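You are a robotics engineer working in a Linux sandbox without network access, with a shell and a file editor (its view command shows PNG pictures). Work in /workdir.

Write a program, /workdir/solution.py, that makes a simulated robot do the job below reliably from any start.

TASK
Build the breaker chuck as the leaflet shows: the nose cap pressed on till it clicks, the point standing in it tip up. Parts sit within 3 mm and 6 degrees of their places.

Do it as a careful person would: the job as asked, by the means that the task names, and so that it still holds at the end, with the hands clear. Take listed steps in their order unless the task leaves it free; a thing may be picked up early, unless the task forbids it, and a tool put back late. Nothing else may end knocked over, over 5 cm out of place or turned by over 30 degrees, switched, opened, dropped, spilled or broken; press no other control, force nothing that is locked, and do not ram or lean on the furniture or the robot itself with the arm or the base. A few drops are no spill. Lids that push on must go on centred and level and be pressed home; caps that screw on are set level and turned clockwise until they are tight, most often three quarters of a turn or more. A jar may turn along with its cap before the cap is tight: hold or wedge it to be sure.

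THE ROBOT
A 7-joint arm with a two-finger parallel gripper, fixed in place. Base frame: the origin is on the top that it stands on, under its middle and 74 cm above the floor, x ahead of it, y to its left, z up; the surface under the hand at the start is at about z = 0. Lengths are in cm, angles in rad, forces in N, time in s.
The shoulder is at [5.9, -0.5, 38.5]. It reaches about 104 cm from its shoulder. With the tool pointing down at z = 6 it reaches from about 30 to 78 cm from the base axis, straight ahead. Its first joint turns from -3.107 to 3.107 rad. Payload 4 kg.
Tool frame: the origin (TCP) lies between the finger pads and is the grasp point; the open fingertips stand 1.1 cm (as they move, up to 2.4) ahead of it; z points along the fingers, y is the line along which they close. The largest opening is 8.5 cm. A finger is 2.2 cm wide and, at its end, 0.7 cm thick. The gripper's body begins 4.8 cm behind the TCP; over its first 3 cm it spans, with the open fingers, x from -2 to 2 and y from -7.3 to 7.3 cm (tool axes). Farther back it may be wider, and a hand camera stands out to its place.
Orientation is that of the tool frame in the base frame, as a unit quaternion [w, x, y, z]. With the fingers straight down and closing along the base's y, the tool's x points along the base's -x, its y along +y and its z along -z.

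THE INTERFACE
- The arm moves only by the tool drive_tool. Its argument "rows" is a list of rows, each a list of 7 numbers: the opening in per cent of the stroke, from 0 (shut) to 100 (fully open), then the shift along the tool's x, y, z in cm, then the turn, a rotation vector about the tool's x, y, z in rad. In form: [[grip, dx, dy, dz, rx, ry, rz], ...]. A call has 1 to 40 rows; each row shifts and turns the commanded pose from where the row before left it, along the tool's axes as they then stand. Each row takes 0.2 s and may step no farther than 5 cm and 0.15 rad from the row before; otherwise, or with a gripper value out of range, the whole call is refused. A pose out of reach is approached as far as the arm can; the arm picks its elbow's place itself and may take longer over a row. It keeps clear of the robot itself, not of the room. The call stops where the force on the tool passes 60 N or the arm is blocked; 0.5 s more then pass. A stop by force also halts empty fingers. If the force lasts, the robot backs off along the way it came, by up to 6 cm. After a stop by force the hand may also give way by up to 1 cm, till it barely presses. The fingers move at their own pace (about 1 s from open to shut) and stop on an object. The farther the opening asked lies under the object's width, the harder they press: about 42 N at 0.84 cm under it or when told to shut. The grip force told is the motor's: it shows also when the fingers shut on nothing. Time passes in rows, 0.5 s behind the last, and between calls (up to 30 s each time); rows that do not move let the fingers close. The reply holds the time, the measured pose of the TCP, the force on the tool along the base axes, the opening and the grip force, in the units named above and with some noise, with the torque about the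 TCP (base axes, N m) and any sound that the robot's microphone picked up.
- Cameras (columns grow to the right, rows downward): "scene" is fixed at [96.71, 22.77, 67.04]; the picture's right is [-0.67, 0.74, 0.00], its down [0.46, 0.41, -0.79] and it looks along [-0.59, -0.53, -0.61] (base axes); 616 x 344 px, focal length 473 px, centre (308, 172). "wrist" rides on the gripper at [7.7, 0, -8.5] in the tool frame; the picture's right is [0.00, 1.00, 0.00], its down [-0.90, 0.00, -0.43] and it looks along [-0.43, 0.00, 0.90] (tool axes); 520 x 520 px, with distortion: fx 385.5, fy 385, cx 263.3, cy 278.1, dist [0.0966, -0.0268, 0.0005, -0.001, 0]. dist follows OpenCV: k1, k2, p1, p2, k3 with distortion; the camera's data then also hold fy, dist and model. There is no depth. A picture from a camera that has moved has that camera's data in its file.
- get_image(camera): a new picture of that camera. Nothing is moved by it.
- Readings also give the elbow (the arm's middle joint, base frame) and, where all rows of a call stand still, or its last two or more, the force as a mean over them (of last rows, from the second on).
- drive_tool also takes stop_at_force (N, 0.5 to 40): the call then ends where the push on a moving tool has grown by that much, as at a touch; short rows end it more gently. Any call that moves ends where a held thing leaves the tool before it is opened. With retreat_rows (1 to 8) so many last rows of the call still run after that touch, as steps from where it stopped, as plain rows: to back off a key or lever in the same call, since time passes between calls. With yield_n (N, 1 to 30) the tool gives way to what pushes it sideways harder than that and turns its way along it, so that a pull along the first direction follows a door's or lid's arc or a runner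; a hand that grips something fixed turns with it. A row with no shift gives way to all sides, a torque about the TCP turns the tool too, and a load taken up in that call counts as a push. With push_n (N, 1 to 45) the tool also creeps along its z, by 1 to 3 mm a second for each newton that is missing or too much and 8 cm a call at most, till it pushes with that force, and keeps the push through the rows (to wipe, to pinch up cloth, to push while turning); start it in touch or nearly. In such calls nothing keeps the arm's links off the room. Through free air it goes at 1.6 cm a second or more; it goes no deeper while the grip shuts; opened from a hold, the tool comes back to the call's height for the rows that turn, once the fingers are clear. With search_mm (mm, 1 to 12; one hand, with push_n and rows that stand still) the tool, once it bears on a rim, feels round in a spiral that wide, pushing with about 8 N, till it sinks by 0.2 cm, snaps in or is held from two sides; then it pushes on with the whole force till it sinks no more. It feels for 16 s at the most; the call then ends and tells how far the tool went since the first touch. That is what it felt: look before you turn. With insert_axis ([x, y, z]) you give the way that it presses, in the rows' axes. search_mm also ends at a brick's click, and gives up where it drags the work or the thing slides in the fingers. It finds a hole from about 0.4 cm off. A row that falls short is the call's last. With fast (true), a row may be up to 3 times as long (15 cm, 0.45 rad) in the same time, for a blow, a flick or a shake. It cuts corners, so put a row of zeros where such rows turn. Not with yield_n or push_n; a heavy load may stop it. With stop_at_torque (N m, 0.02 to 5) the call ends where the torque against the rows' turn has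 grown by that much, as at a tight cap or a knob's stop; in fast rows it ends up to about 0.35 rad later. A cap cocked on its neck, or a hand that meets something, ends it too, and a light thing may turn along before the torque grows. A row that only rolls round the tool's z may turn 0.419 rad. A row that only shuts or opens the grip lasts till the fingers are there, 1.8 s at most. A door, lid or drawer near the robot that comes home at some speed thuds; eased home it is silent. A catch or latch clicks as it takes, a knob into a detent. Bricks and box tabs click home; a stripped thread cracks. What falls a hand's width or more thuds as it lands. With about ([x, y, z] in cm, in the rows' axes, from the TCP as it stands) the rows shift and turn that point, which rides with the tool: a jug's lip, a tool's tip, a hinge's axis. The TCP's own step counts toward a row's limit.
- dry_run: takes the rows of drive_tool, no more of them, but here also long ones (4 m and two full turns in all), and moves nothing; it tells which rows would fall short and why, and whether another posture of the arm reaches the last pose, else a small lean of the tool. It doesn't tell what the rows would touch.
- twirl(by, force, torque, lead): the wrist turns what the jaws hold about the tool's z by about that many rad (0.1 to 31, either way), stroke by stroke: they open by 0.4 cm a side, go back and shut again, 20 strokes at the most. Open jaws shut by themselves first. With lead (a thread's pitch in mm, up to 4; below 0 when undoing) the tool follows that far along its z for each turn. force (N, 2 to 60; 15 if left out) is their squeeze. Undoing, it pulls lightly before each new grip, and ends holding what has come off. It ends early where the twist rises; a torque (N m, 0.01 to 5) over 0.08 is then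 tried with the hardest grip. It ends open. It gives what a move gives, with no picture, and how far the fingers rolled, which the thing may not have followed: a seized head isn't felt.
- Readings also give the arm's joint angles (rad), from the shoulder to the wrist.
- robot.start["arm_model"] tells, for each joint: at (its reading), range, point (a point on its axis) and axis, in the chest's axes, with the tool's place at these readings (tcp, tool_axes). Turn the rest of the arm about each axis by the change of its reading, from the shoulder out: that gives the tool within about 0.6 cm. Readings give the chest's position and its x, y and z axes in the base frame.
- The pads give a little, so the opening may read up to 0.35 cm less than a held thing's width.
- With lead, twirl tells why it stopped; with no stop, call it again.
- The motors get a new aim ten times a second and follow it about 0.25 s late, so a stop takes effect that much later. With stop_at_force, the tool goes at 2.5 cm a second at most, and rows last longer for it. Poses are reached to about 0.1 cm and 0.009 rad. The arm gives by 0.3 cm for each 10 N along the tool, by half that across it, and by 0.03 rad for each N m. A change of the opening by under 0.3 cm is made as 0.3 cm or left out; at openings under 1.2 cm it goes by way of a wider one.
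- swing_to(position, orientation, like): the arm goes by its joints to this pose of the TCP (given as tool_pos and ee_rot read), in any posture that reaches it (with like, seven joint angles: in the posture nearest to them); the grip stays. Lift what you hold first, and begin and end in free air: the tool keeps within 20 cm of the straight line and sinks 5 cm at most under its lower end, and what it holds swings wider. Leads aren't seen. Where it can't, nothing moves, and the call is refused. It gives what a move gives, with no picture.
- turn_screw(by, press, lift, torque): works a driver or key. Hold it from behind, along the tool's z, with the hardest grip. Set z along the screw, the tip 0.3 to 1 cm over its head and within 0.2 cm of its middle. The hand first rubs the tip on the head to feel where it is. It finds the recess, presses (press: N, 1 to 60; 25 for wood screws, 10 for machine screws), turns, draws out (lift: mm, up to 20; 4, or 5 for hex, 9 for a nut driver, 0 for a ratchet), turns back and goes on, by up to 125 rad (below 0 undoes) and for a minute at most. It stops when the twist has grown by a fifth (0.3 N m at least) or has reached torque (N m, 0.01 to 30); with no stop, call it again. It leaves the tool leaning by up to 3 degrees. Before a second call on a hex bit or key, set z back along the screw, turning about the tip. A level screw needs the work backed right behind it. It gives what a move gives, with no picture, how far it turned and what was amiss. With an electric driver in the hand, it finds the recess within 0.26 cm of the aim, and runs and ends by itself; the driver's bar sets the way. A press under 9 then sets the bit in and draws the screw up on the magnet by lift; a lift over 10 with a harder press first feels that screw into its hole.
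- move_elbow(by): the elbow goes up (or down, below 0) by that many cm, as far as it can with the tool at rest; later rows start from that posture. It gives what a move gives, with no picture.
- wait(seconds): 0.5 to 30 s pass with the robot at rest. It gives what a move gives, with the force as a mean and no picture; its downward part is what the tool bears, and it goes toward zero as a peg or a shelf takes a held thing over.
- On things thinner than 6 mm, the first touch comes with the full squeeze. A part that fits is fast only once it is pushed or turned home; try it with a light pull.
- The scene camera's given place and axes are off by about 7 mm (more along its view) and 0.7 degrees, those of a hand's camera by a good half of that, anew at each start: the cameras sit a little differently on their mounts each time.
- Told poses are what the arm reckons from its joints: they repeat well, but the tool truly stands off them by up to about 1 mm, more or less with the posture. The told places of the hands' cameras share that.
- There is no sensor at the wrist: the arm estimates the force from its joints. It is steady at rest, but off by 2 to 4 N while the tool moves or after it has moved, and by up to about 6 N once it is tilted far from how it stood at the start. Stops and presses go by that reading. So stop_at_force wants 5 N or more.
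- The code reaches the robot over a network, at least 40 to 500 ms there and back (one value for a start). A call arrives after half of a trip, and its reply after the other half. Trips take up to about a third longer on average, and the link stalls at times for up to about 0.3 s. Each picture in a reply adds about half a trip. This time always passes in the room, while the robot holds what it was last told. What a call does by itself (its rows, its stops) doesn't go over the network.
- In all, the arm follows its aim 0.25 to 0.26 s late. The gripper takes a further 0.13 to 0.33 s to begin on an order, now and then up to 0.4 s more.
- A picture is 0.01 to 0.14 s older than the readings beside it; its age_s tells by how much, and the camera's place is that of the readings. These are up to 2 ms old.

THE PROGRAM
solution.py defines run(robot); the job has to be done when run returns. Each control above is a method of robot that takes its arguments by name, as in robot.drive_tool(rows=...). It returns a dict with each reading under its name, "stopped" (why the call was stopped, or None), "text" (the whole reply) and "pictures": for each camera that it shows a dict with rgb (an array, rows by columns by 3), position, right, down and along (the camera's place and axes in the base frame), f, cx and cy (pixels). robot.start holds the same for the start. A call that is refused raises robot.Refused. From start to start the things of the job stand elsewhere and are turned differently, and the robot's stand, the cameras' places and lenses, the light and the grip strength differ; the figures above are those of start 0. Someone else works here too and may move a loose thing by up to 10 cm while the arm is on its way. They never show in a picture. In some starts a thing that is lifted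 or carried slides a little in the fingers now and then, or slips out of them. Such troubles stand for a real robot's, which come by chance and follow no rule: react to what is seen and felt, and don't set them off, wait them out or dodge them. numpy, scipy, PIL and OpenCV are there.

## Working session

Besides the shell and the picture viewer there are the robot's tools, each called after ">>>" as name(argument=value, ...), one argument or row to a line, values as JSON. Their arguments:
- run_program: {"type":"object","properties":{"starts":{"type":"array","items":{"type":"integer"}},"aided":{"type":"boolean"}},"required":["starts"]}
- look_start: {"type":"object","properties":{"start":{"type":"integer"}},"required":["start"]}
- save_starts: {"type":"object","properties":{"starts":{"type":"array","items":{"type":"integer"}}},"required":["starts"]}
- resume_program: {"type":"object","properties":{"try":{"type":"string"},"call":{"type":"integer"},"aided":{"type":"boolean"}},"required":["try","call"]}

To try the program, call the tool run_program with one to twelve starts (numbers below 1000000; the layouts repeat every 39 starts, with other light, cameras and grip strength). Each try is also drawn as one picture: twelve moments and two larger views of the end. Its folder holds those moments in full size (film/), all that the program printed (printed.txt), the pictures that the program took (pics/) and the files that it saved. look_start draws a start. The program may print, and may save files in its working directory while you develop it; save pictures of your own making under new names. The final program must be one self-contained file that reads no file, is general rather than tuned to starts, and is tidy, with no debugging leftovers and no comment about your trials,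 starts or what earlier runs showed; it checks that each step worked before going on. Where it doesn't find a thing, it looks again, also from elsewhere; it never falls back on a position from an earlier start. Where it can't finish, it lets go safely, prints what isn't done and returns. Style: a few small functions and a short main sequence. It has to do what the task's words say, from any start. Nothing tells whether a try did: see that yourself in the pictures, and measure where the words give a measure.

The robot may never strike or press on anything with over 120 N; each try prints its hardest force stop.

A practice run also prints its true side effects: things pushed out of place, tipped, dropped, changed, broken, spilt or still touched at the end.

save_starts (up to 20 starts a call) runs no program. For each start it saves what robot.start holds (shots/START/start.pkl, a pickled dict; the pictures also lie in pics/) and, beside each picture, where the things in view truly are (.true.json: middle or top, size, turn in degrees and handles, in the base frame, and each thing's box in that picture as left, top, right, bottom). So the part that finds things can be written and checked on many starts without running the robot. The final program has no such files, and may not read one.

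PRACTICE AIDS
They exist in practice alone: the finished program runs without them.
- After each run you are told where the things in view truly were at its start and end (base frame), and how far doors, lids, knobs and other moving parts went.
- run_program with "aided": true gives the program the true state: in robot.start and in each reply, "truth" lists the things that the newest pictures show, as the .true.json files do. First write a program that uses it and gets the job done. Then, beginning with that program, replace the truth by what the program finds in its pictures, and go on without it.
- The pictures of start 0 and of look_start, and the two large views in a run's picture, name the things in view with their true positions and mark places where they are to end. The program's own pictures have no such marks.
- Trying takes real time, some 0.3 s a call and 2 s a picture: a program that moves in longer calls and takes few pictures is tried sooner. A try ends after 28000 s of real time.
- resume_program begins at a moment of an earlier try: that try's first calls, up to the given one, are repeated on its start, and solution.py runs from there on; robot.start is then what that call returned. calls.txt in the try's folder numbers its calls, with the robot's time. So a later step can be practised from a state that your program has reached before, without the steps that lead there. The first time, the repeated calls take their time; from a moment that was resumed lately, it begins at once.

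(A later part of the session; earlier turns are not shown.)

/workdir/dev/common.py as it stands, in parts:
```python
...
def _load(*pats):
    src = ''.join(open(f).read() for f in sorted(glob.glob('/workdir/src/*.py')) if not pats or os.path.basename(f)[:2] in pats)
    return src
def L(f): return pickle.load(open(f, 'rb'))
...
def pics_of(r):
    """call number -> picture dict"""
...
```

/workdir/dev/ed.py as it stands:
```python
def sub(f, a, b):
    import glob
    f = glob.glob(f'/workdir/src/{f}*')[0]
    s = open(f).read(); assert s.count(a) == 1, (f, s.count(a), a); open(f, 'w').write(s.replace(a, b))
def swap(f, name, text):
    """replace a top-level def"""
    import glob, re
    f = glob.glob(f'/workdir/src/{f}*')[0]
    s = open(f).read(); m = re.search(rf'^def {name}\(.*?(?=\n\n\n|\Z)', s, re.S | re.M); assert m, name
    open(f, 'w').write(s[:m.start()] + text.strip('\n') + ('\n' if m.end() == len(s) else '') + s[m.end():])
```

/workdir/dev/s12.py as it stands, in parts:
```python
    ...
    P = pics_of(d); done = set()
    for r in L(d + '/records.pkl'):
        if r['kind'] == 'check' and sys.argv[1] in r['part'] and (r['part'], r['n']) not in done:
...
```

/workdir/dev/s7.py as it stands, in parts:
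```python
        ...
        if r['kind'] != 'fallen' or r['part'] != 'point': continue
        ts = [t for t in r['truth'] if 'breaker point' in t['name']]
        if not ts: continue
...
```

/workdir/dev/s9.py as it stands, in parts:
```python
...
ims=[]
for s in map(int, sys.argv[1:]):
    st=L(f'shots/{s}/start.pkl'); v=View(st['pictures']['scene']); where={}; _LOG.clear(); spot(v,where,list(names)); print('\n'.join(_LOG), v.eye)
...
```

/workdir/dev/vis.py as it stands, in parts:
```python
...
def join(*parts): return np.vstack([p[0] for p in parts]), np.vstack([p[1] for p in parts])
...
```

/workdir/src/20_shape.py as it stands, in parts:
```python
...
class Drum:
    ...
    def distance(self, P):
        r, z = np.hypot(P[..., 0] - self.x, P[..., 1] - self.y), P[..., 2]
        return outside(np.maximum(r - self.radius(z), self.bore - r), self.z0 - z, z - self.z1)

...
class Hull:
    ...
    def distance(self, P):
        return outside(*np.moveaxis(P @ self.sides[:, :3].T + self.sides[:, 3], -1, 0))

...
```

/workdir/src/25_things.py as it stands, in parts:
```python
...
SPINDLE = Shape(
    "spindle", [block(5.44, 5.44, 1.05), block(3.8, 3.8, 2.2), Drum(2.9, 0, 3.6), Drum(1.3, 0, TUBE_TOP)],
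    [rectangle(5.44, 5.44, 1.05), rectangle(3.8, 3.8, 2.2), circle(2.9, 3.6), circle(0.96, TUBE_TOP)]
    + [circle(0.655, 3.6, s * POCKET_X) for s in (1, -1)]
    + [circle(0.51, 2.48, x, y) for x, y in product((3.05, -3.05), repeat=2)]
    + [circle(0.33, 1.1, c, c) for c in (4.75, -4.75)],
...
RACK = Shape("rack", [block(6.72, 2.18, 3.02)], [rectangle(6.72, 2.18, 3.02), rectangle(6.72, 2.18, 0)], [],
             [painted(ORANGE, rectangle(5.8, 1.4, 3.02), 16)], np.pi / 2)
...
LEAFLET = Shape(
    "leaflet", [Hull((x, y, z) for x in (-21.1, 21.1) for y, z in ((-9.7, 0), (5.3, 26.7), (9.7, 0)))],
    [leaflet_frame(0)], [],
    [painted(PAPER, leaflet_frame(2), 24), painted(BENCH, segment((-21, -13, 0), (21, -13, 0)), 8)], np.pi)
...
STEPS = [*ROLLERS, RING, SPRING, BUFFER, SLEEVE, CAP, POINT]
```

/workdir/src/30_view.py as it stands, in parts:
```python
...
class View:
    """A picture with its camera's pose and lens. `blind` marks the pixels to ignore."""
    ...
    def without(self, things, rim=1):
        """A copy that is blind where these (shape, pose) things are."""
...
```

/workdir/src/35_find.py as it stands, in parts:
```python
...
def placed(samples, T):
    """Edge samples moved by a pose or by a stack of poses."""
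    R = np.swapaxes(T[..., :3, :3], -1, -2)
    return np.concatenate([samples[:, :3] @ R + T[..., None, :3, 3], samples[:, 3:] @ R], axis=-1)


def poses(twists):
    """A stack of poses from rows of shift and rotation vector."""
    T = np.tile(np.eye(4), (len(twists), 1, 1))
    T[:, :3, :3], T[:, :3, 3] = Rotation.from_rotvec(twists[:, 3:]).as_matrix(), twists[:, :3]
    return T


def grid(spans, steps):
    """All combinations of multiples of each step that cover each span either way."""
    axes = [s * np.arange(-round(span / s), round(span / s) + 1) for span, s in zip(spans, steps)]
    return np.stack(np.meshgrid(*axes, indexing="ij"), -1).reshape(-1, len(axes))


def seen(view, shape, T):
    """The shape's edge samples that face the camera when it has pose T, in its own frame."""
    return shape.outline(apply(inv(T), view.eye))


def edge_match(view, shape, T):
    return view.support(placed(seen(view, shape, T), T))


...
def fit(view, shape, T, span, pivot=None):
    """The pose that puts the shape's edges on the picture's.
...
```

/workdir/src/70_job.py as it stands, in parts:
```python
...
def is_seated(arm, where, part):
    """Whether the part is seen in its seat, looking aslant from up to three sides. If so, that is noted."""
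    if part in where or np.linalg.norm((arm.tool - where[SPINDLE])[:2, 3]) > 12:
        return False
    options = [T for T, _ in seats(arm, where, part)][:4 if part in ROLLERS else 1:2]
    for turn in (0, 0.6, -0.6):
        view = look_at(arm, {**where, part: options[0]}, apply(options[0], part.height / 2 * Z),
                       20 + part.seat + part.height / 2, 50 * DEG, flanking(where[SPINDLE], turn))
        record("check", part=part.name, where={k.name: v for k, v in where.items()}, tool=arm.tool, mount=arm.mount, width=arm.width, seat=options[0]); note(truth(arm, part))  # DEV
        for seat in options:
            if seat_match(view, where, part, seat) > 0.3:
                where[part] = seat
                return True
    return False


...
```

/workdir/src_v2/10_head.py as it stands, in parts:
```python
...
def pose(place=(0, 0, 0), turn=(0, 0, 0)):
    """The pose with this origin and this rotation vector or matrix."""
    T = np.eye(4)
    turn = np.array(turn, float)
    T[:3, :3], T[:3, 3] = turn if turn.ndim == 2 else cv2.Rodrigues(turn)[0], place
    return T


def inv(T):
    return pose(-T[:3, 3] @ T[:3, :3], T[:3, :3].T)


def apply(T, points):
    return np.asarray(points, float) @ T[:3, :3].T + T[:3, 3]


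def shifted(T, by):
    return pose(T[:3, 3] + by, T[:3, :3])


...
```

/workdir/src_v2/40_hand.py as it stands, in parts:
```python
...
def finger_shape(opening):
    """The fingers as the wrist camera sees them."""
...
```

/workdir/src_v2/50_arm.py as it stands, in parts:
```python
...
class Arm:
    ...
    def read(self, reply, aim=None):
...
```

View /workdir/view/b.png

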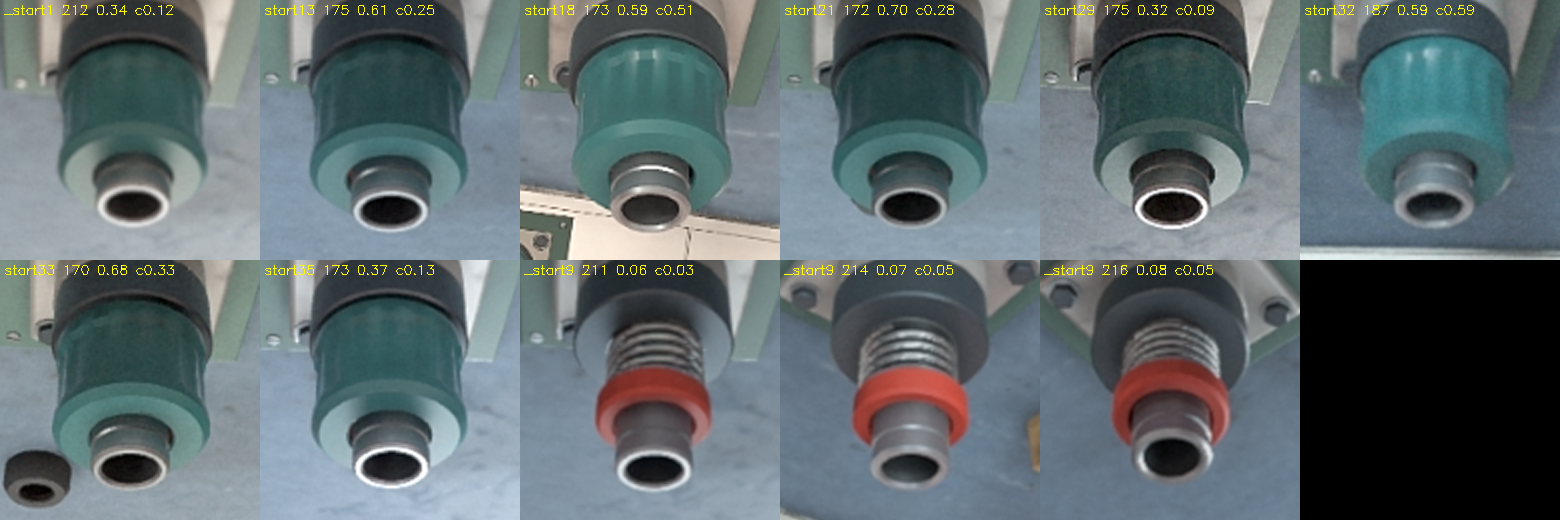

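View /workdir/view/a.png

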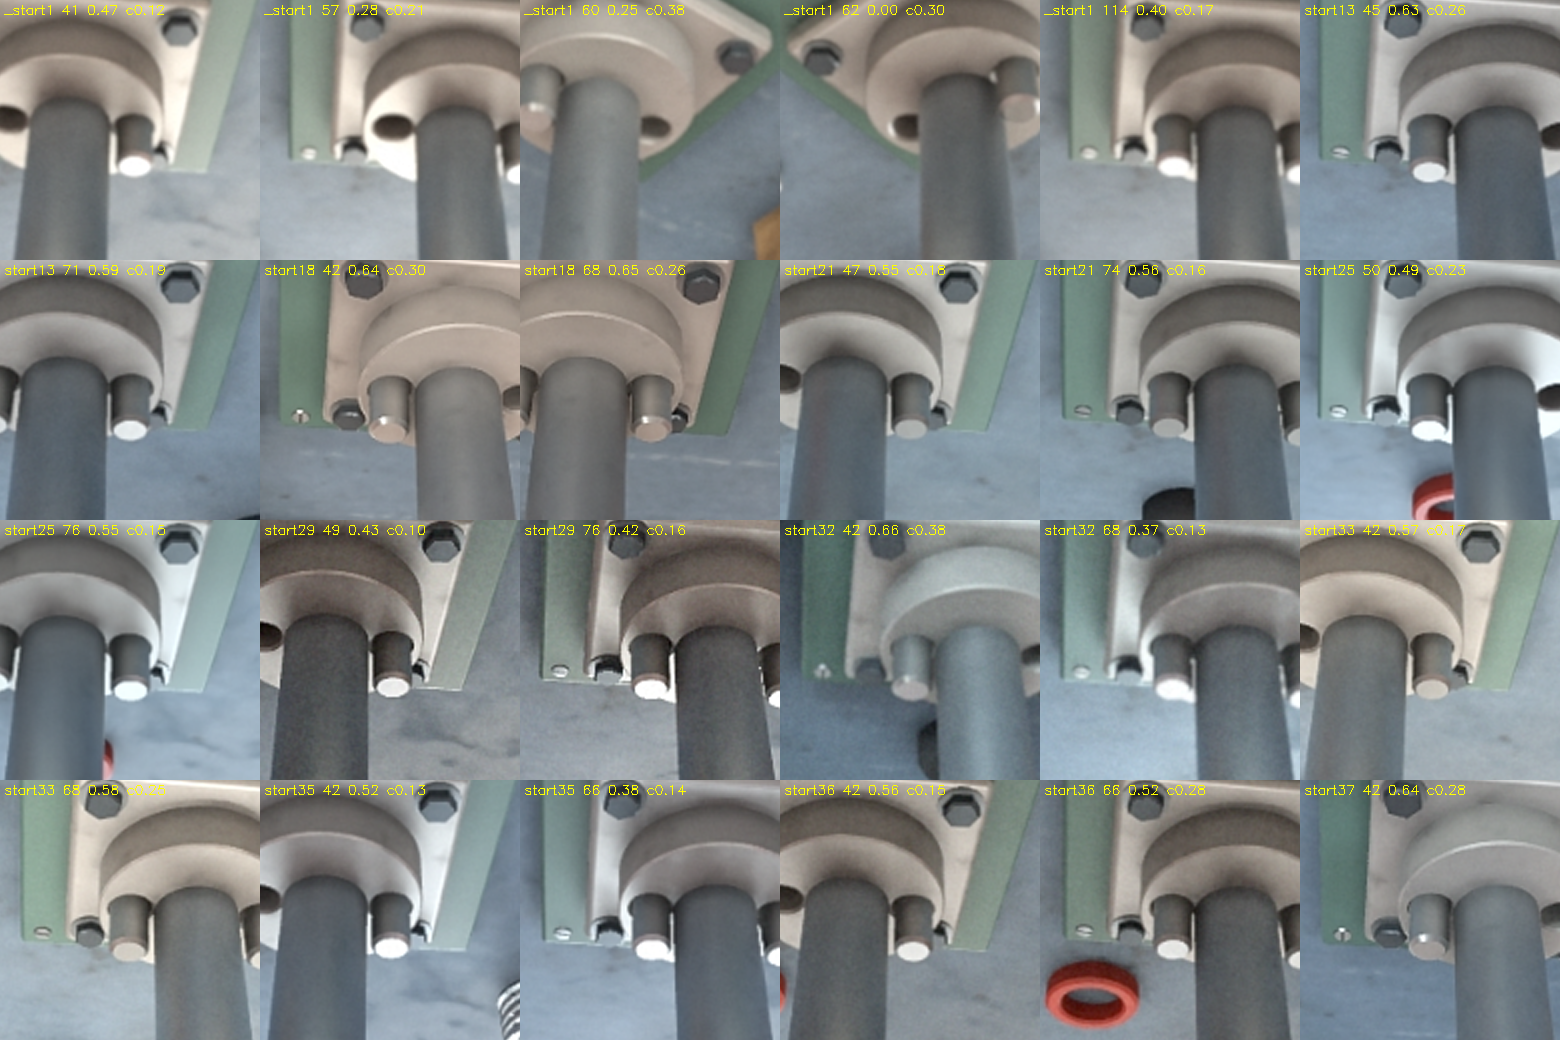

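```bash
cd /workdir && cat > dev/s5.py <<'EOF'
from common import *
exec(_load())
note = record = lambda *a, **k: None
import collections
def seat_match(view, where, part, seat):
    shape = copy(part)
    shape.edges = [e for e in part.edges if e[0, 2] > 0.3]
    shape.distance = lambda P: np.minimum(part.distance(P), SPINDLE.distance(apply(inv(where[SPINDLE]) @ seat, P)))
    T = fit(view, shape, seat, [0.08, 0.08, ZS, 0.01, 0.01, 0])
    return edge_match(view, shape, T), (T - seat)[2, 3]
ZS = float(sys.argv[1])
things = {t.name: t for t in [SPINDLE, RACK, LEAFLET, *STEPS]}
A = collections.defaultdict(list)
for d in sorted(sum((glob.glob(a) for a in sys.argv[2:]), [])):
    P = pics_of(d); done = set()
    for r in L(d + '/records.pkl'):
        if r['kind'] == 'check' and (r['part'], r['n']) not in done:
            done.add((r['part'], r['n'])); part = things[r['part']]; sp = r['where']['spindle']; where = {SPINDLE: sp}
            key = {'point': 'breaker point'}.get(part.name, ' '.join(part.name.split()[-2:]))
            ts = [t for t in r['truth'] if key in t['name']]
            there = any(np.linalg.norm(np.array(t['centre']) - apply(r['seat'], part.height / 2 * Z)) < .45 for t in ts)
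            v = View(P[r['n']]); v.camera = r['tool'] @ r['mount']; v = v.without([(finger_shape(r['width']), r['tool'])])
            A[part.name[-12:], 'yes' if there else 'real no'].append(seat_match(v, where, part, r['seat']))
            if not there: continue
            i = STEPS.index(part)
            if i == 0: A[part.name[-12:], 'no'].append(seat_match(v, where, part, sp @ pose(turn=np.pi * Z) @ inv(sp) @ r['seat']))
            if 1 <= i < 7: A[STEPS[i + 1].name[-12:], 'no'].append(seat_match(v, where, STEPS[i + 1], sp @ pose(STEPS[i + 1].seat * Z)))
            for o in (.5, 1.2): A[part.name[-12:], f'off {o}'].append(seat_match(v, where, part, shifted(r['seat'], -o * Z)))
for k, v in sorted(A.items()): print(k, ' '.join(f'{a:.2f}/{b:+.1f}' for a, b in sorted(v)[::1 + len(v) // 14]))
EOF
python dev/s5.py 0.6 'runs/015_*' > /tmp/a.txt & python dev/s5.py 0.08 'runs/015_*' > /tmp/b.txt; wait; cat /tmp/a.txt; echo; grep -v off /tmp/b.txt
```

```text
('buffer ring', 'no') 0.18/-0.7 0.29/-0.7 0.29/-0.8 0.30/-0.6 0.31/-0.6 0.32/-0.7 0.33/-0.8 0.35/-0.8 0.36/-0.8 0.37/-0.8 0.43/-1.0 0.61/-1.0
('buffer ring', 'off 0.5') 0.77/+0.5 0.78/+0.5 0.79/+0.5 0.79/+0.6 0.80/+0.5 0.80/+0.5 0.80/+0.5 0.82/+0.5 0.86/+0.5
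('buffer ring', 'off 1.2') 0.33/+0.3 0.34/+0.2 0.37/+0.3 0.38/+0.2 0.38/+0.3 0.39/-0.4 0.43/+0.5 0.48/+0.5 0.54/+0.9
('buffer ring', 'real no') 0.15/-0.6 0.21/-0.6 0.21/-0.8 0.23/-0.4 0.27/-0.5 0.32/-1.0 0.37/-0.6 0.39/-0.7 0.40/-0.5
('buffer ring', 'yes') 0.77/+0.0 0.78/+0.0 0.79/+0.0 0.79/+0.1 0.80/+0.0 0.80/+0.0 0.81/+0.0 0.82/+0.0 0.86/+0.0
('cking roller', 'no') 0.16/-0.7 0.17/-0.6 0.22/-0.7 0.23/-0.7 0.24/-0.4 0.25/-0.3 0.27/-0.6 0.28/-0.2 0.29/-0.6 0.30/-0.4 0.32/-0.4 0.33/-0.2
('cking roller', 'off 0.5') 0.48/+0.7 0.52/+0.6 0.53/+0.6 0.56/+0.5 0.58/+0.6 0.60/+0.6 0.65/+0.6 0.66/+0.6 0.71/+0.5 0.72/+0.5 0.73/+0.5 0.75/+0.6
('cking roller', 'off 1.2') 0.05/-0.2 0.21/-0.4 0.24/-0.1 0.25/-0.3 0.25/-0.2 0.25/-0.3 0.26/-0.3 0.28/-0.2 0.28/-0.3 0.30/-0.3 0.30/-0.3 0.31/-0.2
('cking roller', 'real no') 0.12/-0.4 0.25/-0.2 0.30/-0.8
('cking roller', 'yes') 0.50/+0.1 0.51/+0.2 0.52/+0.0 0.55/+0.1 0.55/+0.1 0.61/+0.0 0.64/+0.0 0.65/+0.1 0.71/+0.1 0.73/-0.0 0.74/+0.1 0.76/+0.0
('coil spring', 'no') -0.06/-0.2 -0.04/-0.2 -0.03/+0.1 -0.03/-0.0 -0.03/+0.3 -0.02/+0.2 -0.02/+0.1 -0.01/-0.1 -0.01/-0.0 0.00/+0.0 0.00/+0.2 0.02/+0.0
('coil spring', 'off 0.5') 0.52/+0.1 0.56/+0.5 0.60/+0.5 0.75/+0.6 0.77/+0.4 0.78/+0.4 0.79/+0.6 0.81/+0.5 0.82/+0.4 0.84/+0.5 0.84/+0.5 0.86/+0.4
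('coil spring', 'off 1.2') 0.37/-0.4 0.40/-0.4 0.41/-0.6 0.42/-0.6 0.42/-0.6 0.44/-0.4 0.45/-0.5 0.48/+0.5 0.48/-0.6 0.49/+0.5 0.49/-0.4 0.49/-0.6
('coil spring', 'yes') 0.56/+0.0 0.59/-0.1 0.60/+0.0 0.69/-0.3 0.75/+0.1 0.77/-0.0 0.79/+0.1 0.81/-0.0 0.82/-0.1 0.84/+0.0 0.85/-0.0 0.86/-0.1
('grip sleeve', 'no') 0.19/-0.5 0.20/-0.3 0.20/-0.5 0.21/-0.4 0.21/-0.5 0.21/+0.4 0.23/-0.4 0.27/-0.4 0.27/-0.8
('grip sleeve', 'off 0.5') 0.43/+0.4 0.61/+0.6 0.69/+0.6 0.74/+0.6 0.76/+0.5 0.76/+0.6 0.78/+0.5 0.80/+0.5
('grip sleeve', 'off 1.2') 0.22/+0.3 0.26/+0.7 0.32/+0.6 0.32/+0.7 0.32/+0.7 0.34/+0.7 0.34/+0.7 0.34/+0.6
('grip sleeve', 'real no') 0.21/-0.2 0.22/-0.4 0.23/-0.5
('grip sleeve', 'yes') 0.43/-0.1 0.61/+0.1 0.69/+0.1 0.74/+0.1 0.76/-0.0 0.76/+0.1 0.78/+0.0 0.80/-0.0
('locking ring', 'no') 0.13/-0.7 0.16/-0.6 0.16/-0.6 0.17/-0.5 0.17/-0.6 0.17/-0.6 0.18/-0.6 0.18/-0.5 0.18/-0.5 0.25/-0.5 0.26/-0.5 0.31/-0.7
('locking ring', 'off 0.5') 0.64/+0.5 0.65/+0.5 0.68/+0.5 0.69/+0.5 0.70/+0.5 0.71/+0.4 0.72/+0.5 0.73/+0.4 0.73/+0.5 0.74/+0.4 0.75/+0.5 0.78/+0.5
('locking ring', 'off 1.2') 0.42/-0.7 0.46/-0.8 0.46/-0.8 0.46/-0.8 0.48/-0.8 0.48/-0.9 0.48/-0.7 0.49/-0.8 0.50/-0.7 0.50/-0.8 0.50/-0.8 0.50/-0.8
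('locking ring', 'yes') 0.64/+0.0 0.65/-0.0 0.69/+0.0 0.69/+0.0 0.70/+0.0 0.71/-0.1 0.72/-0.0 0.73/-0.1 0.73/-0.0 0.74/-0.1 0.75/+0.0 0.78/-0.0
('nose cap', 'no') 0.38/-0.6 0.38/-0.4 0.40/-0.7 0.42/-0.7 0.42/-0.7 0.43/-0.7 0.45/-0.7 0.48/-0.6
('nose cap', 'off 0.5') 0.70/+0.6 0.72/+0.6 0.72/+0.6 0.74/+0.6 0.85/+0.6 0.88/+0.6 0.91/+0.7 0.92/+0.6
('nose cap', 'off 1.2') 0.36/-0.7 0.36/-0.6 0.37/-0.5 0.38/-0.6 0.39/-0.6 0.39/-0.8 0.39/-0.8 0.52/-0.6
('nose cap', 'yes') 0.70/+0.1 0.72/+0.1 0.72/+0.1 0.74/+0.1 0.85/+0.1 0.88/+0.1 0.91/+0.2 0.92/+0.1
('point', 'no') -0.08/-0.2 -0.07/+0.5 0.01/-0.1 0.10/-0.9 0.15/-0.9 0.15/-0.8 0.15/-0.8 0.16/-0.9
('point', 'off 0.5') 0.74/-0.4 0.80/+0.2 0.80/+0.6 0.80/+0.5 0.82/+0.2 0.83/+0.1 0.84/+0.0 0.84/+0.1
('point', 'off 1.2') 0.77/+0.3 0.81/+0.9 0.83/+0.8 0.84/+0.7 0.84/+0.8 0.84/+0.9 0.84/+0.8 0.84/+0.9
('point', 'yes') 0.77/+0.0 0.77/+0.1 0.78/-0.2 0.79/-0.3 0.80/-0.4 0.80/-0.4 0.82/-0.4 0.84/+0.0

('buffer ring', 'no') -0.16/-0.0 -0.09/-0.0 -0.05/-0.0 -0.02/-0.0 -0.02/-0.0 -0.01/-0.0 -0.00/-0.0 0.00/-0.0 0.01/-0.0 0.03/-0.0 0.04/-0.0 0.05/+0.0
('buffer ring', 'real no') -0.09/-0.0 -0.08/-0.0 -0.07/-0.0 -0.05/-0.0 0.02/-0.0 0.07/-0.0 0.07/-0.0 0.08/-0.0 0.15/+0.0
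('buffer ring', 'yes') 0.77/+0.0 0.78/+0.0 0.79/+0.0 0.79/+0.0 0.80/+0.0 0.80/+0.0 0.80/+0.0 0.82/+0.0 0.86/+0.0
('cking roller', 'no') -0.08/+0.0 0.02/+0.0 0.07/-0.0 0.08/+0.0 0.09/-0.0 0.11/-0.0 0.13/+0.2 0.16/-0.0 0.20/+0.0 0.30/-0.2 0.31/-0.1 0.34/-0.1
('cking roller', 'real no') -0.08/-0.0 0.11/-0.0 0.17/-0.0
('cking roller', 'yes') 0.50/-0.0 0.52/+0.0 0.53/+0.1 0.54/+0.0 0.56/-0.0 0.61/+0.0 0.65/-0.0 0.67/+0.0 0.71/+0.0 0.73/+0.0 0.74/-0.0 0.76/+0.0
('coil spring', 'no') -0.08/-0.0 -0.07/+0.0 -0.06/+0.0 -0.05/-0.0 -0.04/-0.0 -0.04/-0.0 -0.03/+0.0 -0.03/-0.0 -0.02/-0.0 -0.02/+0.0 -0.01/-0.0 0.02/-0.0
('coil spring', 'yes') 0.56/+0.0 0.59/-0.0 0.60/+0.0 0.75/+0.0 0.77/-0.0 0.78/-0.0 0.79/+0.0 0.81/-0.0 0.82/-0.0 0.84/+0.0 0.84/-0.0 0.86/-0.0
('grip sleeve', 'no') 0.14/+0.0 0.15/+0.0 0.16/+0.0 0.16/+0.0 0.16/+0.0 0.17/+0.0 0.19/+0.0 0.19/-0.0 0.23/-0.1
('grip sleeve', 'real no') 0.16/+0.0 0.17/-0.0 0.23/+0.0
('grip sleeve', 'yes') 0.43/-0.0 0.61/+0.0 0.70/+0.0 0.74/+0.1 0.76/-0.0 0.77/+0.1 0.78/+0.0 0.80/-0.0
('locking ring', 'no') -0.00/-0.0 0.03/-0.0 0.04/-0.0 0.06/-0.0 0.06/-0.1 0.07/-0.0 0.07/-0.0 0.08/-0.0 0.09/-0.1 0.10/-0.0 0.10/-0.0 0.10/-0.1
('locking ring', 'yes') 0.64/+0.0 0.65/-0.0 0.69/+0.0 0.69/+0.0 0.70/-0.1 0.70/+0.0 0.72/-0.0 0.73/-0.0 0.73/-0.1 0.73/-0.0 0.75/+0.0 0.78/-0.0
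('nose cap', 'no') -0.01/+0.0 0.01/-0.0 0.01/-0.0 0.02/-0.0 0.03/+0.0 0.04/+0.0 0.05/+0.0 0.20/+0.0
('nose cap', 'yes') 0.69/+0.1 0.73/+0.1 0.73/+0.1 0.74/+0.1 0.86/+0.1 0.88/+0.1 0.91/+0.1 0.92/+0.1
('point', 'no') -0.13/-0.0 -0.10/+0.0 -0.09/+0.0 -0.07/+0.0 -0.07/+0.0 -0.07/-0.0 -0.06/-0.0 -0.00/-0.0
('point', 'yes') 0.65/-0.0 0.75/-0.0 0.75/+0.0 0.76/-0.0 0.76/+0.0 0.77/+0.0 0.77/+0.0 0.84/+0.0
```

```bash
cd /workdir && cat > /tmp/e.py <<'EOF'
exec(open('/workdir/dev/ed.py').read())
swap('70', 'seat_match', '''
def shows_seated(view, where, part, seat):
    """Whether the picture shows the part's upper edges at this seat, and no better higher up."""
    shape = copy(part)
    shape.edges = [edge for edge in part.edges if edge[0, 2] > 0.3]
    shape.distance = lambda P: np.minimum(part.distance(P), SPINDLE.distance(apply(inv(where[SPINDLE]) @ seat, P)))
    here, *higher = (edge_match(view, shape, fit(view, shape, shifted(seat, up * Z), [0.08, 0.08, 0.1, 0.01, 0.01, 0]))
                     for up in (0, 0.45, 0.8, 1.15))
    note("check", part.name, here, higher)  # DEV
    return here > max(0.38, max(higher) - 0.08)
''')
sub('70', 'if seat_match(view, where, part, seat) > 0.3:', 'if shows_seated(view, where, part, seat):')
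EOF
python /tmp/e.py; python - <<'EOF'
s = open('/workdir/dev/s5.py').read()
a, b = s.index('def seat_match'), s.index('things = ')
s = s[:a] + '''LAST = []
def note(*a, **k): LAST[:] = a
def seat_match(*a):
    r = shows_seated(*a); return LAST[2], max(LAST[3]), r
''' + s[b:]
s = s.replace("sys.argv[2:]", "sys.argv[1:]").replace("f'{a:.2f}/{b:+.1f}' for a, b in", "f'{a:.2f}/{b:.2f}' + '*' * int(c) for a, b, c in").replace("print(k, ", "print(k, sum(x[2] for x in v), 'of', len(v), ")
open('/workdir/dev/s5.py', 'w').write(s)
EOF
python dev/s5.py 'runs/015_*'
```

```text
('buffer ring', 'no') 0 of 12 -0.09/0.12 -0.07/-0.01 -0.02/0.07 -0.01/0.02 -0.01/0.08 0.00/0.05 0.00/0.27 0.02/0.13 0.03/0.10 0.04/0.06 0.05/0.04 0.06/-0.06
('buffer ring', 'off 0.5') 6 of 9 0.54/0.79 0.69/0.79 0.72/0.79* 0.73/0.77* 0.73/0.79* 0.76/0.86 0.77/0.80* 0.79/0.81* 0.81/0.82*
('buffer ring', 'off 1.2') 0 of 9 0.24/0.87 0.25/0.79 0.26/0.81 0.26/0.77 0.29/0.80 0.31/0.80 0.31/0.79 0.34/0.82 0.36/0.78
('buffer ring', 'real no') 0 of 9 -0.09/0.09 -0.07/0.24 -0.05/0.25 0.00/0.29 0.03/0.12 0.07/0.07 0.08/0.11 0.09/0.10 0.34/0.10
('buffer ring', 'yes') 9 of 9 0.77/0.74* 0.78/0.78* 0.79/0.79* 0.79/0.80* 0.80/0.78* 0.80/0.79* 0.80/0.80* 0.82/0.80* 0.86/0.85*
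('cking roller', 'no') 0 of 12 -0.06/0.13 0.07/0.15 0.07/0.25 0.08/0.22 0.09/0.25 0.13/0.17 0.16/0.15 0.19/0.25 0.26/0.20 0.28/0.26 0.30/0.22 0.33/0.21
('cking roller', 'off 0.5') 2 of 24 -0.10/0.53 0.05/0.48 0.06/0.59 0.06/0.49 0.08/0.61 0.09/0.71 0.10/0.72 0.11/0.65 0.15/0.57 0.15/0.64 0.21/0.57 0.71/0.72*
('cking roller', 'off 1.2') 0 of 24 -0.00/0.53 0.16/0.48 0.20/0.61 0.23/0.57 0.23/0.84 0.25/0.54 0.25/0.57 0.27/0.72 0.28/0.68 0.28/0.47 0.29/0.78 0.30/0.54
('cking roller', 'real no') 0 of 3 -0.02/0.00 0.11/0.08 0.24/0.16
('cking roller', 'yes') 24 of 24 0.50/0.48* 0.51/0.54* 0.52/0.57* 0.53/0.53* 0.55/0.55* 0.61/0.61* 0.64/0.40* 0.65/0.45* 0.71/0.60* 0.73/0.61* 0.74/0.73* 0.76/0.76*
('coil spring', 'no') 0 of 12 -0.08/0.10 -0.07/-0.10 -0.05/-0.02 -0.05/-0.02 -0.04/-0.05 -0.03/-0.03 -0.03/-0.05 -0.03/-0.05 -0.02/-0.04 -0.02/-0.04 -0.01/-0.02 0.02/-0.00
('coil spring', 'off 0.5') 2 of 12 0.29/0.56 0.35/0.60 0.39/0.80 0.43/0.60 0.49/0.85 0.49/0.84 0.50/0.76 0.51/0.81 0.53/0.86 0.66/0.78 0.78/0.77* 0.83/0.82*
('coil spring', 'off 1.2') 0 of 12 0.30/0.56 0.33/0.78 0.35/0.76 0.35/0.59 0.36/0.82 0.36/0.78 0.38/0.80 0.38/0.84 0.40/0.84 0.40/0.59 0.43/0.81 0.43/0.86
('coil spring', 'yes') 12 of 12 0.56/0.54* 0.59/0.61* 0.60/0.58* 0.76/0.74* 0.77/0.53* 0.78/0.55* 0.79/0.79* 0.81/0.74* 0.82/0.54* 0.84/0.83* 0.84/0.84* 0.86/0.52*
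('grip sleeve', 'no') 0 of 9 0.14/0.09 0.15/0.13 0.16/0.12 0.16/0.12 0.16/0.24 0.17/0.14 0.19/0.23 0.21/0.16 0.24/0.15
('grip sleeve', 'off 0.5') 2 of 8 0.26/0.62 0.33/0.74 0.34/0.76 0.34/0.70 0.34/0.79 0.34/0.76 0.44/0.43* 0.78/0.80*
('grip sleeve', 'off 1.2') 0 of 8 0.11/0.44 0.12/0.74 0.16/0.70 0.16/0.79 0.16/0.76 0.17/0.76 0.18/0.62 0.19/0.80
('grip sleeve', 'real no') 0 of 3 0.16/0.16 0.17/0.12 0.23/0.22
('grip sleeve', 'yes') 8 of 8 0.43/0.27* 0.61/0.59* 0.70/0.69* 0.75/0.73* 0.76/0.35* 0.76/0.75* 0.78/0.78* 0.80/0.39*
('locking ring', 'no') 0 of 12 0.00/-0.01 0.03/0.00 0.04/0.02 0.07/0.07 0.07/0.04 0.07/0.01 0.07/0.04 0.09/0.06 0.10/-0.02 0.10/0.09 0.10/-0.00 0.14/0.01
('locking ring', 'off 0.5') 4 of 12 0.21/0.69 0.31/0.71 0.31/0.64 0.32/0.76 0.33/0.69 0.35/0.74 0.35/0.78 0.35/0.73 0.66/0.66* 0.72/0.73* 0.73/0.71* 0.74/0.74*
('locking ring', 'off 1.2') 0 of 12 0.27/0.66 0.29/0.73 0.29/0.69 0.30/0.71 0.31/0.73 0.31/0.73 0.31/0.74 0.31/0.64 0.31/0.70 0.32/0.74 0.34/0.78 0.35/0.68
('locking ring', 'yes') 12 of 12 0.64/0.56* 0.65/0.55* 0.68/0.55* 0.69/0.52* 0.70/0.52* 0.70/0.57* 0.72/0.56* 0.73/0.56* 0.73/0.69* 0.73/0.75* 0.75/0.76* 0.78/0.59*
('nose cap', 'no') 1 of 8 0.06/0.04 0.10/0.06 0.17/0.06 0.20/0.19 0.34/0.05 0.35/0.11 0.36/0.07 0.40/0.05*
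('nose cap', 'off 0.5') 0 of 8 0.18/0.74 0.23/0.70 0.38/0.73 0.40/0.73 0.40/0.88 0.44/0.86 0.45/0.91 0.47/0.92
('nose cap', 'off 1.2') 0 of 8 0.16/0.85 0.19/0.86 0.19/0.80 0.21/0.79 0.22/0.68 0.24/0.67 0.26/0.61 0.33/0.61
('nose cap', 'yes') 8 of 8 0.70/0.69* 0.73/0.72* 0.73/0.71* 0.74/0.74* 0.86/0.85* 0.88/0.87* 0.91/0.90* 0.92/0.92*
('point', 'no') 0 of 8 -0.11/0.02 -0.10/-0.06 -0.10/-0.03 -0.07/-0.05 -0.07/-0.00 -0.07/-0.06 -0.06/0.02 -0.00/0.04
('point', 'off 0.5') 8 of 8 0.78/0.77* 0.80/0.80* 0.81/0.85* 0.82/0.78* 0.82/0.80* 0.83/0.75* 0.83/0.74* 0.84/0.75*
('point', 'off 1.2') 2 of 8 0.60/0.84 0.61/0.84 0.69/0.83 0.71/0.83 0.72/0.81 0.72/0.90 0.76/0.82* 0.78/0.83*
('point', 'yes') 8 of 8 0.65/0.70* 0.75/0.74* 0.75/0.71* 0.75/0.63* 0.76/0.72* 0.77/0.75* 0.77/0.67* 0.84/0.74*
```

```bash
cd /workdir && cat > /tmp/e.py <<'EOF'
exec(open('/workdir/dev/ed.py').read())
swap('70', 'shows_seated', '''
def shows_seated(view, where, part, seat):
    """Whether the picture shows the part's upper edges at this seat, and no better higher up."""
    shape = copy(part)
    shape.edges = [edge for edge in part.edges if edge[0, 2] > 0.3]
    shape.distance = lambda P: np.minimum(part.distance(P), SPINDLE.distance(apply(inv(where[SPINDLE]) @ seat, P)))
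    shifts = grid([0.1, 0.1, 0.8], [0.05] * 3) + 0.7 * Z
    support = view.support(placed(seen(view, shape, seat), seat @ poses(np.c_[shifts, 0 * shifts])))
    here, higher = support[shifts[:, 2] < 0.22].max(), support[shifts[:, 2] > 0.42].max()
    note("check", part.name, here, [higher])  # DEV
    return here > max(0.38, higher - 0.05)
''')
EOF
python /tmp/e.py; python dev/s5.py 'runs/015_*'
```

```text
('buffer ring', 'no') 0 of 12 -0.04/0.06 0.01/0.15 0.03/0.10 0.05/0.06 0.05/0.15 0.06/0.14 0.06/0.13 0.06/0.01 0.07/0.17 0.09/0.11 0.09/0.32 0.11/0.10
('buffer ring', 'off 0.5') 0 of 9 0.61/0.80 0.62/0.80 0.68/0.81 0.68/0.82 0.69/0.81 0.69/0.79 0.73/0.83 0.75/0.83 0.79/0.88
('buffer ring', 'off 1.2') 0 of 9 0.35/0.81 0.36/0.83 0.37/0.80 0.37/0.83 0.38/0.81 0.40/0.82 0.40/0.79 0.43/0.80 0.44/0.88
('buffer ring', 'real no') 0 of 9 -0.02/0.19 -0.01/0.35 -0.01/0.40 0.02/0.35 0.09/0.20 0.13/0.17 0.15/0.19 0.16/0.14 0.30/0.17
('buffer ring', 'yes') 9 of 9 0.79/0.54* 0.80/0.49* 0.80/0.52* 0.81/0.53* 0.81/0.60* 0.82/0.52* 0.83/0.54* 0.83/0.53* 0.88/0.54*
('cking roller', 'no') 0 of 12 0.09/0.22 0.15/0.22 0.15/0.26 0.16/0.25 0.17/0.17 0.18/0.27 0.20/0.18 0.24/0.24 0.24/0.20 0.25/0.24 0.34/0.26 0.35/0.25
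('cking roller', 'off 0.5') 0 of 24 -0.00/0.58 0.08/0.49 0.11/0.72 0.12/0.67 0.13/0.72 0.14/0.75 0.16/0.77 0.18/0.63 0.19/0.75 0.21/0.78 0.22/0.72 0.23/0.74
('cking roller', 'off 1.2') 0 of 24 0.13/0.57 0.22/0.79 0.24/0.57 0.24/0.70 0.25/0.47 0.26/0.63 0.27/0.78 0.27/0.76 0.29/0.74 0.31/0.57 0.32/0.59 0.36/0.67
('cking roller', 'real no') 0 of 3 0.09/0.04 0.19/0.08 0.23/0.16
('cking roller', 'yes') 24 of 24 0.49/0.24* 0.53/0.22* 0.58/0.33* 0.60/0.26* 0.63/0.22* 0.64/0.25* 0.65/0.28* 0.71/0.22* 0.72/0.32* 0.74/0.23* 0.75/0.29* 0.77/0.24*
('coil spring', 'no') 0 of 12 -0.01/0.02 -0.00/0.13 -0.00/0.02 -0.00/-0.01 -0.00/0.01 0.00/0.01 0.00/0.00 0.01/-0.04 0.01/0.02 0.01/-0.01 0.01/0.02 0.09/0.02
('coil spring', 'off 0.5') 1 of 12 0.40/0.60 0.43/0.59 0.50/0.76 0.51/0.79 0.54/0.81 0.57/0.60* 0.57/0.84 0.58/0.84 0.63/0.79 0.69/0.86 0.70/0.84 0.71/0.79
('coil spring', 'off 1.2') 0 of 12 0.37/0.60 0.40/0.59 0.41/0.76 0.41/0.84 0.43/0.79 0.43/0.60 0.44/0.79 0.44/0.81 0.44/0.86 0.45/0.79 0.45/0.84 0.47/0.84
('coil spring', 'yes') 12 of 12 0.59/0.21* 0.60/0.31* 0.60/0.38* 0.76/0.46* 0.79/0.42* 0.79/0.42* 0.79/0.39* 0.81/0.54* 0.84/0.43* 0.84/0.46* 0.84/0.43* 0.86/0.40*
('grip sleeve', 'no') 0 of 9 0.16/0.11 0.18/0.13 0.19/0.14 0.21/0.12 0.21/0.15 0.24/0.23 0.25/0.17 0.25/0.28 0.26/0.17
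('grip sleeve', 'off 0.5') 0 of 8 0.28/0.61 0.36/0.74 0.36/0.77 0.37/0.41 0.41/0.70 0.42/0.78 0.46/0.76 0.57/0.80
('grip sleeve', 'off 1.2') 0 of 8 0.18/0.61 0.19/0.77 0.19/0.74 0.21/0.70 0.22/0.42 0.23/0.76 0.24/0.78 0.27/0.80
('grip sleeve', 'real no') 0 of 3 0.18/0.17 0.19/0.13 0.26/0.23
('grip sleeve', 'yes') 8 of 8 0.42/0.29* 0.61/0.29* 0.70/0.36* 0.74/0.37* 0.76/0.37* 0.77/0.37* 0.78/0.40* 0.80/0.40*
('locking ring', 'no') 0 of 12 0.09/0.07 0.10/0.05 0.11/0.06 0.11/0.08 0.11/0.13 0.12/0.06 0.12/0.06 0.12/0.08 0.13/0.08 0.14/0.07 0.14/0.11 0.16/0.08
('locking ring', 'off 0.5') 0 of 12 0.31/0.70 0.34/0.71 0.40/0.72 0.40/0.63 0.40/0.77 0.46/0.72 0.47/0.79 0.48/0.74 0.53/0.65 0.60/0.72 0.64/0.76 0.65/0.73
('locking ring', 'off 1.2') 0 of 12 0.29/0.70 0.31/0.77 0.32/0.63 0.33/0.68 0.33/0.77 0.33/0.75 0.34/0.75 0.34/0.72 0.35/0.74 0.36/0.72 0.37/0.79 0.37/0.71
('locking ring', 'yes') 12 of 12 0.63/0.39* 0.66/0.30* 0.70/0.33* 0.71/0.38* 0.72/0.31* 0.72/0.38* 0.74/0.29* 0.74/0.34* 0.74/0.38* 0.77/0.38* 0.77/0.30* 0.79/0.39*
('nose cap', 'no') 0 of 8 0.09/0.07 0.10/0.14 0.12/0.08 0.12/0.14 0.16/0.09 0.17/0.09 0.18/0.10 0.24/0.18
('nose cap', 'off 0.5') 0 of 8 0.29/0.76 0.34/0.70 0.39/0.76 0.41/0.75 0.47/0.91 0.48/0.92 0.51/0.88 0.51/0.86
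('nose cap', 'off 1.2') 0 of 8 0.22/0.87 0.22/0.80 0.23/0.80 0.24/0.85 0.26/0.74 0.28/0.68 0.33/0.63 0.35/0.65
('nose cap', 'yes') 8 of 8 0.70/0.38* 0.75/0.34* 0.76/0.33* 0.76/0.33* 0.86/0.45* 0.88/0.65* 0.91/0.61* 0.92/0.48*
('point', 'no') 0 of 8 -0.07/-0.04 -0.07/0.01 -0.04/0.01 -0.03/0.00 -0.02/-0.00 -0.02/0.03 0.01/0.06 0.02/0.09
('point', 'off 0.5') 8 of 8 0.80/0.78* 0.81/0.81* 0.82/0.86* 0.83/0.78* 0.83/0.82* 0.83/0.79* 0.84/0.73* 0.84/0.77*
('point', 'off 1.2') 0 of 8 0.65/0.85 0.70/0.83 0.73/0.82 0.75/0.82 0.75/0.85 0.75/0.91 0.77/0.83 0.78/0.84
('point', 'yes') 8 of 8 0.73/0.65* 0.77/0.68* 0.78/0.69* 0.78/0.66* 0.78/0.62* 0.79/0.63* 0.80/0.68* 0.84/0.71*
```

```bash
cd /workdir && grep -n -A22 "plan buffer" runs/015_start37/log.txt | cut -c1-200 | sed -n 1,34p; for d in 015_start1 015_start13 015_start18 015_start21 015_start25 015_start29 015_start32; do echo $d; grep -B7 "check buffer" runs/$d/log.txt | grep "push\|line up\|in hand" | head -4| cut -c1-180; done
```

```text
110:[125] plan buffer ring [66.95 28.55  0.  ] lean 0.0 cost 3.23 tilt 0.0 yaw -45.0
111-[126] travel [65.93 27.53 10.95] cost 0.0 lifts 0.0 0.0 1 q [ 0.43  1.13  0.    0.92  0.    1.09 -1.21]
112-[128] close buffer ring 0.61 [66.94 28.7   0.  ] 0.0
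113:[128] plan buffer ring [66.94 28.7   0.  ] lean 0.0 cost 3.01 tilt 0.0 yaw -45.0
114-[132] between [ 0.01  0.01 -0.11] 0.03 TRUE [60.3, 23.7, 0.6] tilt 0 in tool [-1.17  6.79  2.33]
115-[132] SETBACK the buffer ring isn't between the fingers TRUE [60.3, 23.7, 0.6] tilt 0 in tool [-1.17  6.79  2.33]
116-[133] look [65.94 27.7   0.  ] [30. 25.  1.] 0.12
117-[134] travel [63.29 26.17 29.07] cost 0.0 lifts 0.0 0.0 2 q [ 0.4   0.58  0.    1.54 -0.09  0.59  0.19]
118-[137] spot buffer ring 0.86 [60.36 23.69  0.  ] 0.0
119:[137] plan buffer ring [60.36 23.69  0.  ] lean 0.0 cost 3.03 tilt 0.0 yaw 30.0
120-[138] travel [61.09 22.43 10.95] cost 0.0 lifts 0.0 0.0 1 q [0.38 0.99 0.   1.27 0.   0.89 0.14]
121-[140] close buffer ring 0.74 [60.27 23.66  0.  ] 0.0
122:[140] plan buffer ring [60.27 23.66  0.  ] lean 0.0 cost 2.91 tilt 0.0 yaw 30.0
123-[144] between [ 0.01 -0.09 -0.13] 0.77 TRUE [60.3, 23.7, 0.6] tilt 0 in tool [ 0.08 -1.52  2.34]
124-[145] gripped 1.12 24.0 off [-0.02  0.02 -0.  ]
125-[148] in hand [0.11 0.01 0.01] -1.13 [0.78 0.78 0.78] w 1.12 23.8 TRUE [60.2, 23.6, 8.6] tilt 1 in tool [-0.07 -1.43  2.35] 
126-[148] travel [55.55 33.55 18.05] cost 0.31 lifts 0.0 0.15 2 q [0.6  0.88 0.   1.24 0.02 1.   0.07]
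127-[151] in hand [ 0. -0.  0.] 0.15 [0.75 0.75 0.75] w 1.12 24.2 TRUE [54.7, 34.6, 15.7] tilt 2 in tool [-0.04 -1.45  2.36] 
128-[153] in hand [-0. -0.  0.] 0.11 [0.76 0.76 0.76] w 1.12 23.6 TRUE [54.7, 34.6, 12.2] tilt 2 in tool [-0.04 -1.41  2.34] 
129-[153] line up [-0.02  0.07  0.01] spindle [-0.01  0.07  0.04] aim off [ 0.   -0.01  0.03] [-0.14  0.19 -0.19]
130-[155] STOP stopped in row 6: the force on the tool changed by as much as was asked; the commanded pose now lies on the ro
131-[155] push [ 0.01 -0.07  0.29] [-2.  -0.3  1.4] 1.12 False
132-[156] push [ 0.02 -0.06  0.28] [-3.4 -1.5  6. ] 1.12 True
133-[159] look [54.59 34.59  8.65] [-75. -25.   1.] 0.31
134-[160] travel [57.58 23.44 22.45] cost 0.0 lifts 0.0 0.0 1 q [ 0.19  0.79  0.    1.37 -0.5   1.07 -1.24]
135-[162] TRUE [54.6, 34.7, 10.8] tilt 16 in tool [-5.63 -0.06 15.53]
136-[162] check buffer ring [ 0.04  0.   -0.01] 0.06 -0.0 0.0
137-[162] look [54.59 34.59  8.65] [-45. -25.   1.] 0.24
138-[162] travel [62.76 26.43 22.45] cost 0.0 lifts 0.0 0.0 1 q [ 0.25  1.1   0.    0.69 -0.37  1.58 -1.  ]
139-[164] TRUE [54.6, 34.7, 10.8] tilt 16 in tool [-5.54 -0.04 15.47]
140-[164] check buffer ring [ 0.05 -0.01 -0.04] 0.07 0.03 0.08
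141-[164] look [54.59 34.59  8.65] [-120.  -25.    1.] 0.37
142-[164] travel [48.82 24.59 22.45] cost 0.0 lifts 0.0 0.0 2 q [ 0.35  0.49  0.    2.01 -0.76  0.41 -1.77]
143-[167] TRUE [54.6, 34.7, 10.8] tilt 16 in tool [-5.49  0.07 15.58]
015_start1
[179] line up [-0.04  0.04  0.01] spindle [-0.06  0.05  0.01] aim off [-0.    0.02 -0.02] [ 0.24 -0.14 -0.27]
[181] push [ 0.01 -0.03  0.24] [ 1.2  0.5 -0.3] 1.15 False
[182] push [ 0.02 -0.03  0.22] [-0.1 -0.8  5.1] 1.15 True
015_start13
[140] in hand [ 0. -0. -0.] 0.49 [0.73 0.73 0.73] w 1.08 28.1 TRUE [19.6, 50.6, 15.6] tilt 2 in tool [ 0.03 -1.41  2.36] 
[142] in hand [ 0.01 -0.   -0.  ] 0.17 [0.7  0.71 0.71] w 1.08 29.0 TRUE [19.6, 50.6, 12.2] tilt 1 in tool [ 0.03 -1.43  2.33] 
[142] line up [ 0.02 -0.04  0.02] spindle [ 0.01 -0.07  0.01] aim off [-0.   -0.03 -0.  ] [0.08 0.09 0.18]
[144] push [ 0.04 -0.06 -0.07] [ 0.2  0.1 -0.2] 1.08 True
015_start18
[131] in hand [-0.01  0.01  0.  ] -0.13 [0.67 0.67 0.68] w 1.12 24.6 TRUE [44.7, 24.6, 15.7] tilt 1 in tool [-0.02 -1.51  2.24] 
[133] in hand [-0.  0.  0.] -0.15 [0.67 0.67 0.67] w 1.12 24.9 TRUE [44.7, 24.5, 12.2] tilt 0 in tool [ 0.04 -1.46  2.23] 
[133] line up [-0.03 -0.01  0.06] spindle [-0.05 -0.05  0.01] aim off [-0.01 -0.03 -0.05] [-0.17 -0.09  0.05]
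[135] push [-0.03  0.03  0.18] [-1.2 -0.2  5.8] 1.12 True
015_start21
[137] line up [-0.01  0.01  0.03] spindle [-0.07  0.02  0.02] aim off [-0.08 -0.   -0.01] [ 0.    0.07 -0.04]
[139] push [-0.05 -0.03  0.26] [-2.1 -1.2  0.5] 1.08 False
[140] push [-0.03 -0.02  0.28] [-3.3 -2.2  5.4] 1.08 True
015_start25
[145] in hand [ 0.   -0.01  0.  ] 0.4 [0.83 0.84 0.84] w 1.12 34.1 TRUE [49.7, 21.9, 15.7] tilt 2 in tool [ 0.08 -1.38  2.24] 
[147] in hand [ 0. -0.  0.] 0.06 [0.83 0.83 0.83] w 1.12 35.4 TRUE [49.6, 21.9, 12.2] tilt 1 in tool [ 0.07 -1.4   2.31] 
[147] line up [ 0.03 -0.07  0.  ] spindle [-0.01 -0.07  0.01] aim off [-0.04 -0.01  0.  ] [ 0.2  -0.07 -0.01]
[149] push [ 0.01 -0.01 -0.07] [-1.9 -0.2  4.7] 1.12 True
015_start29
[141] line up [ 0.   -0.05  0.01] spindle [-0.02 -0.03  0.05] aim off [-0.03  0.02  0.05] [0.18 0.1  0.06]
[143] push [-0.    0.03  0.15] [-0.3 -0.3  1.8] 1.12 False
[144] push [-0.05 -0.01 -0.06] [-0.1  0.7  1.5] 1.12 True
015_start32
[151] in hand [-0.01  0.02  0.  ] 0.77 [0.75 0.76 0.75] w 1.09 34.2 TRUE [54.7, 34.5, 15.7] tilt 1 in tool [ 0.04 -1.5   2.35] 
[153] in hand [-0.01  0.    0.  ] -0.24 [0.72 0.72 0.72] w 1.09 33.8 TRUE [54.6, 34.5, 12.2] tilt 1 in tool [ 0.02 -1.39  2.3 ] 
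[153] line up [-0.08  0.04  0.02] spindle [-0.07  0.07 -0.  ] aim off [-0.02  0.02 -0.04] [ 0.19  0.25 -0.15]
[155] push [-0.05 -0.03 -0.01] [0.1 0.6 1.5] 1.09 True
```

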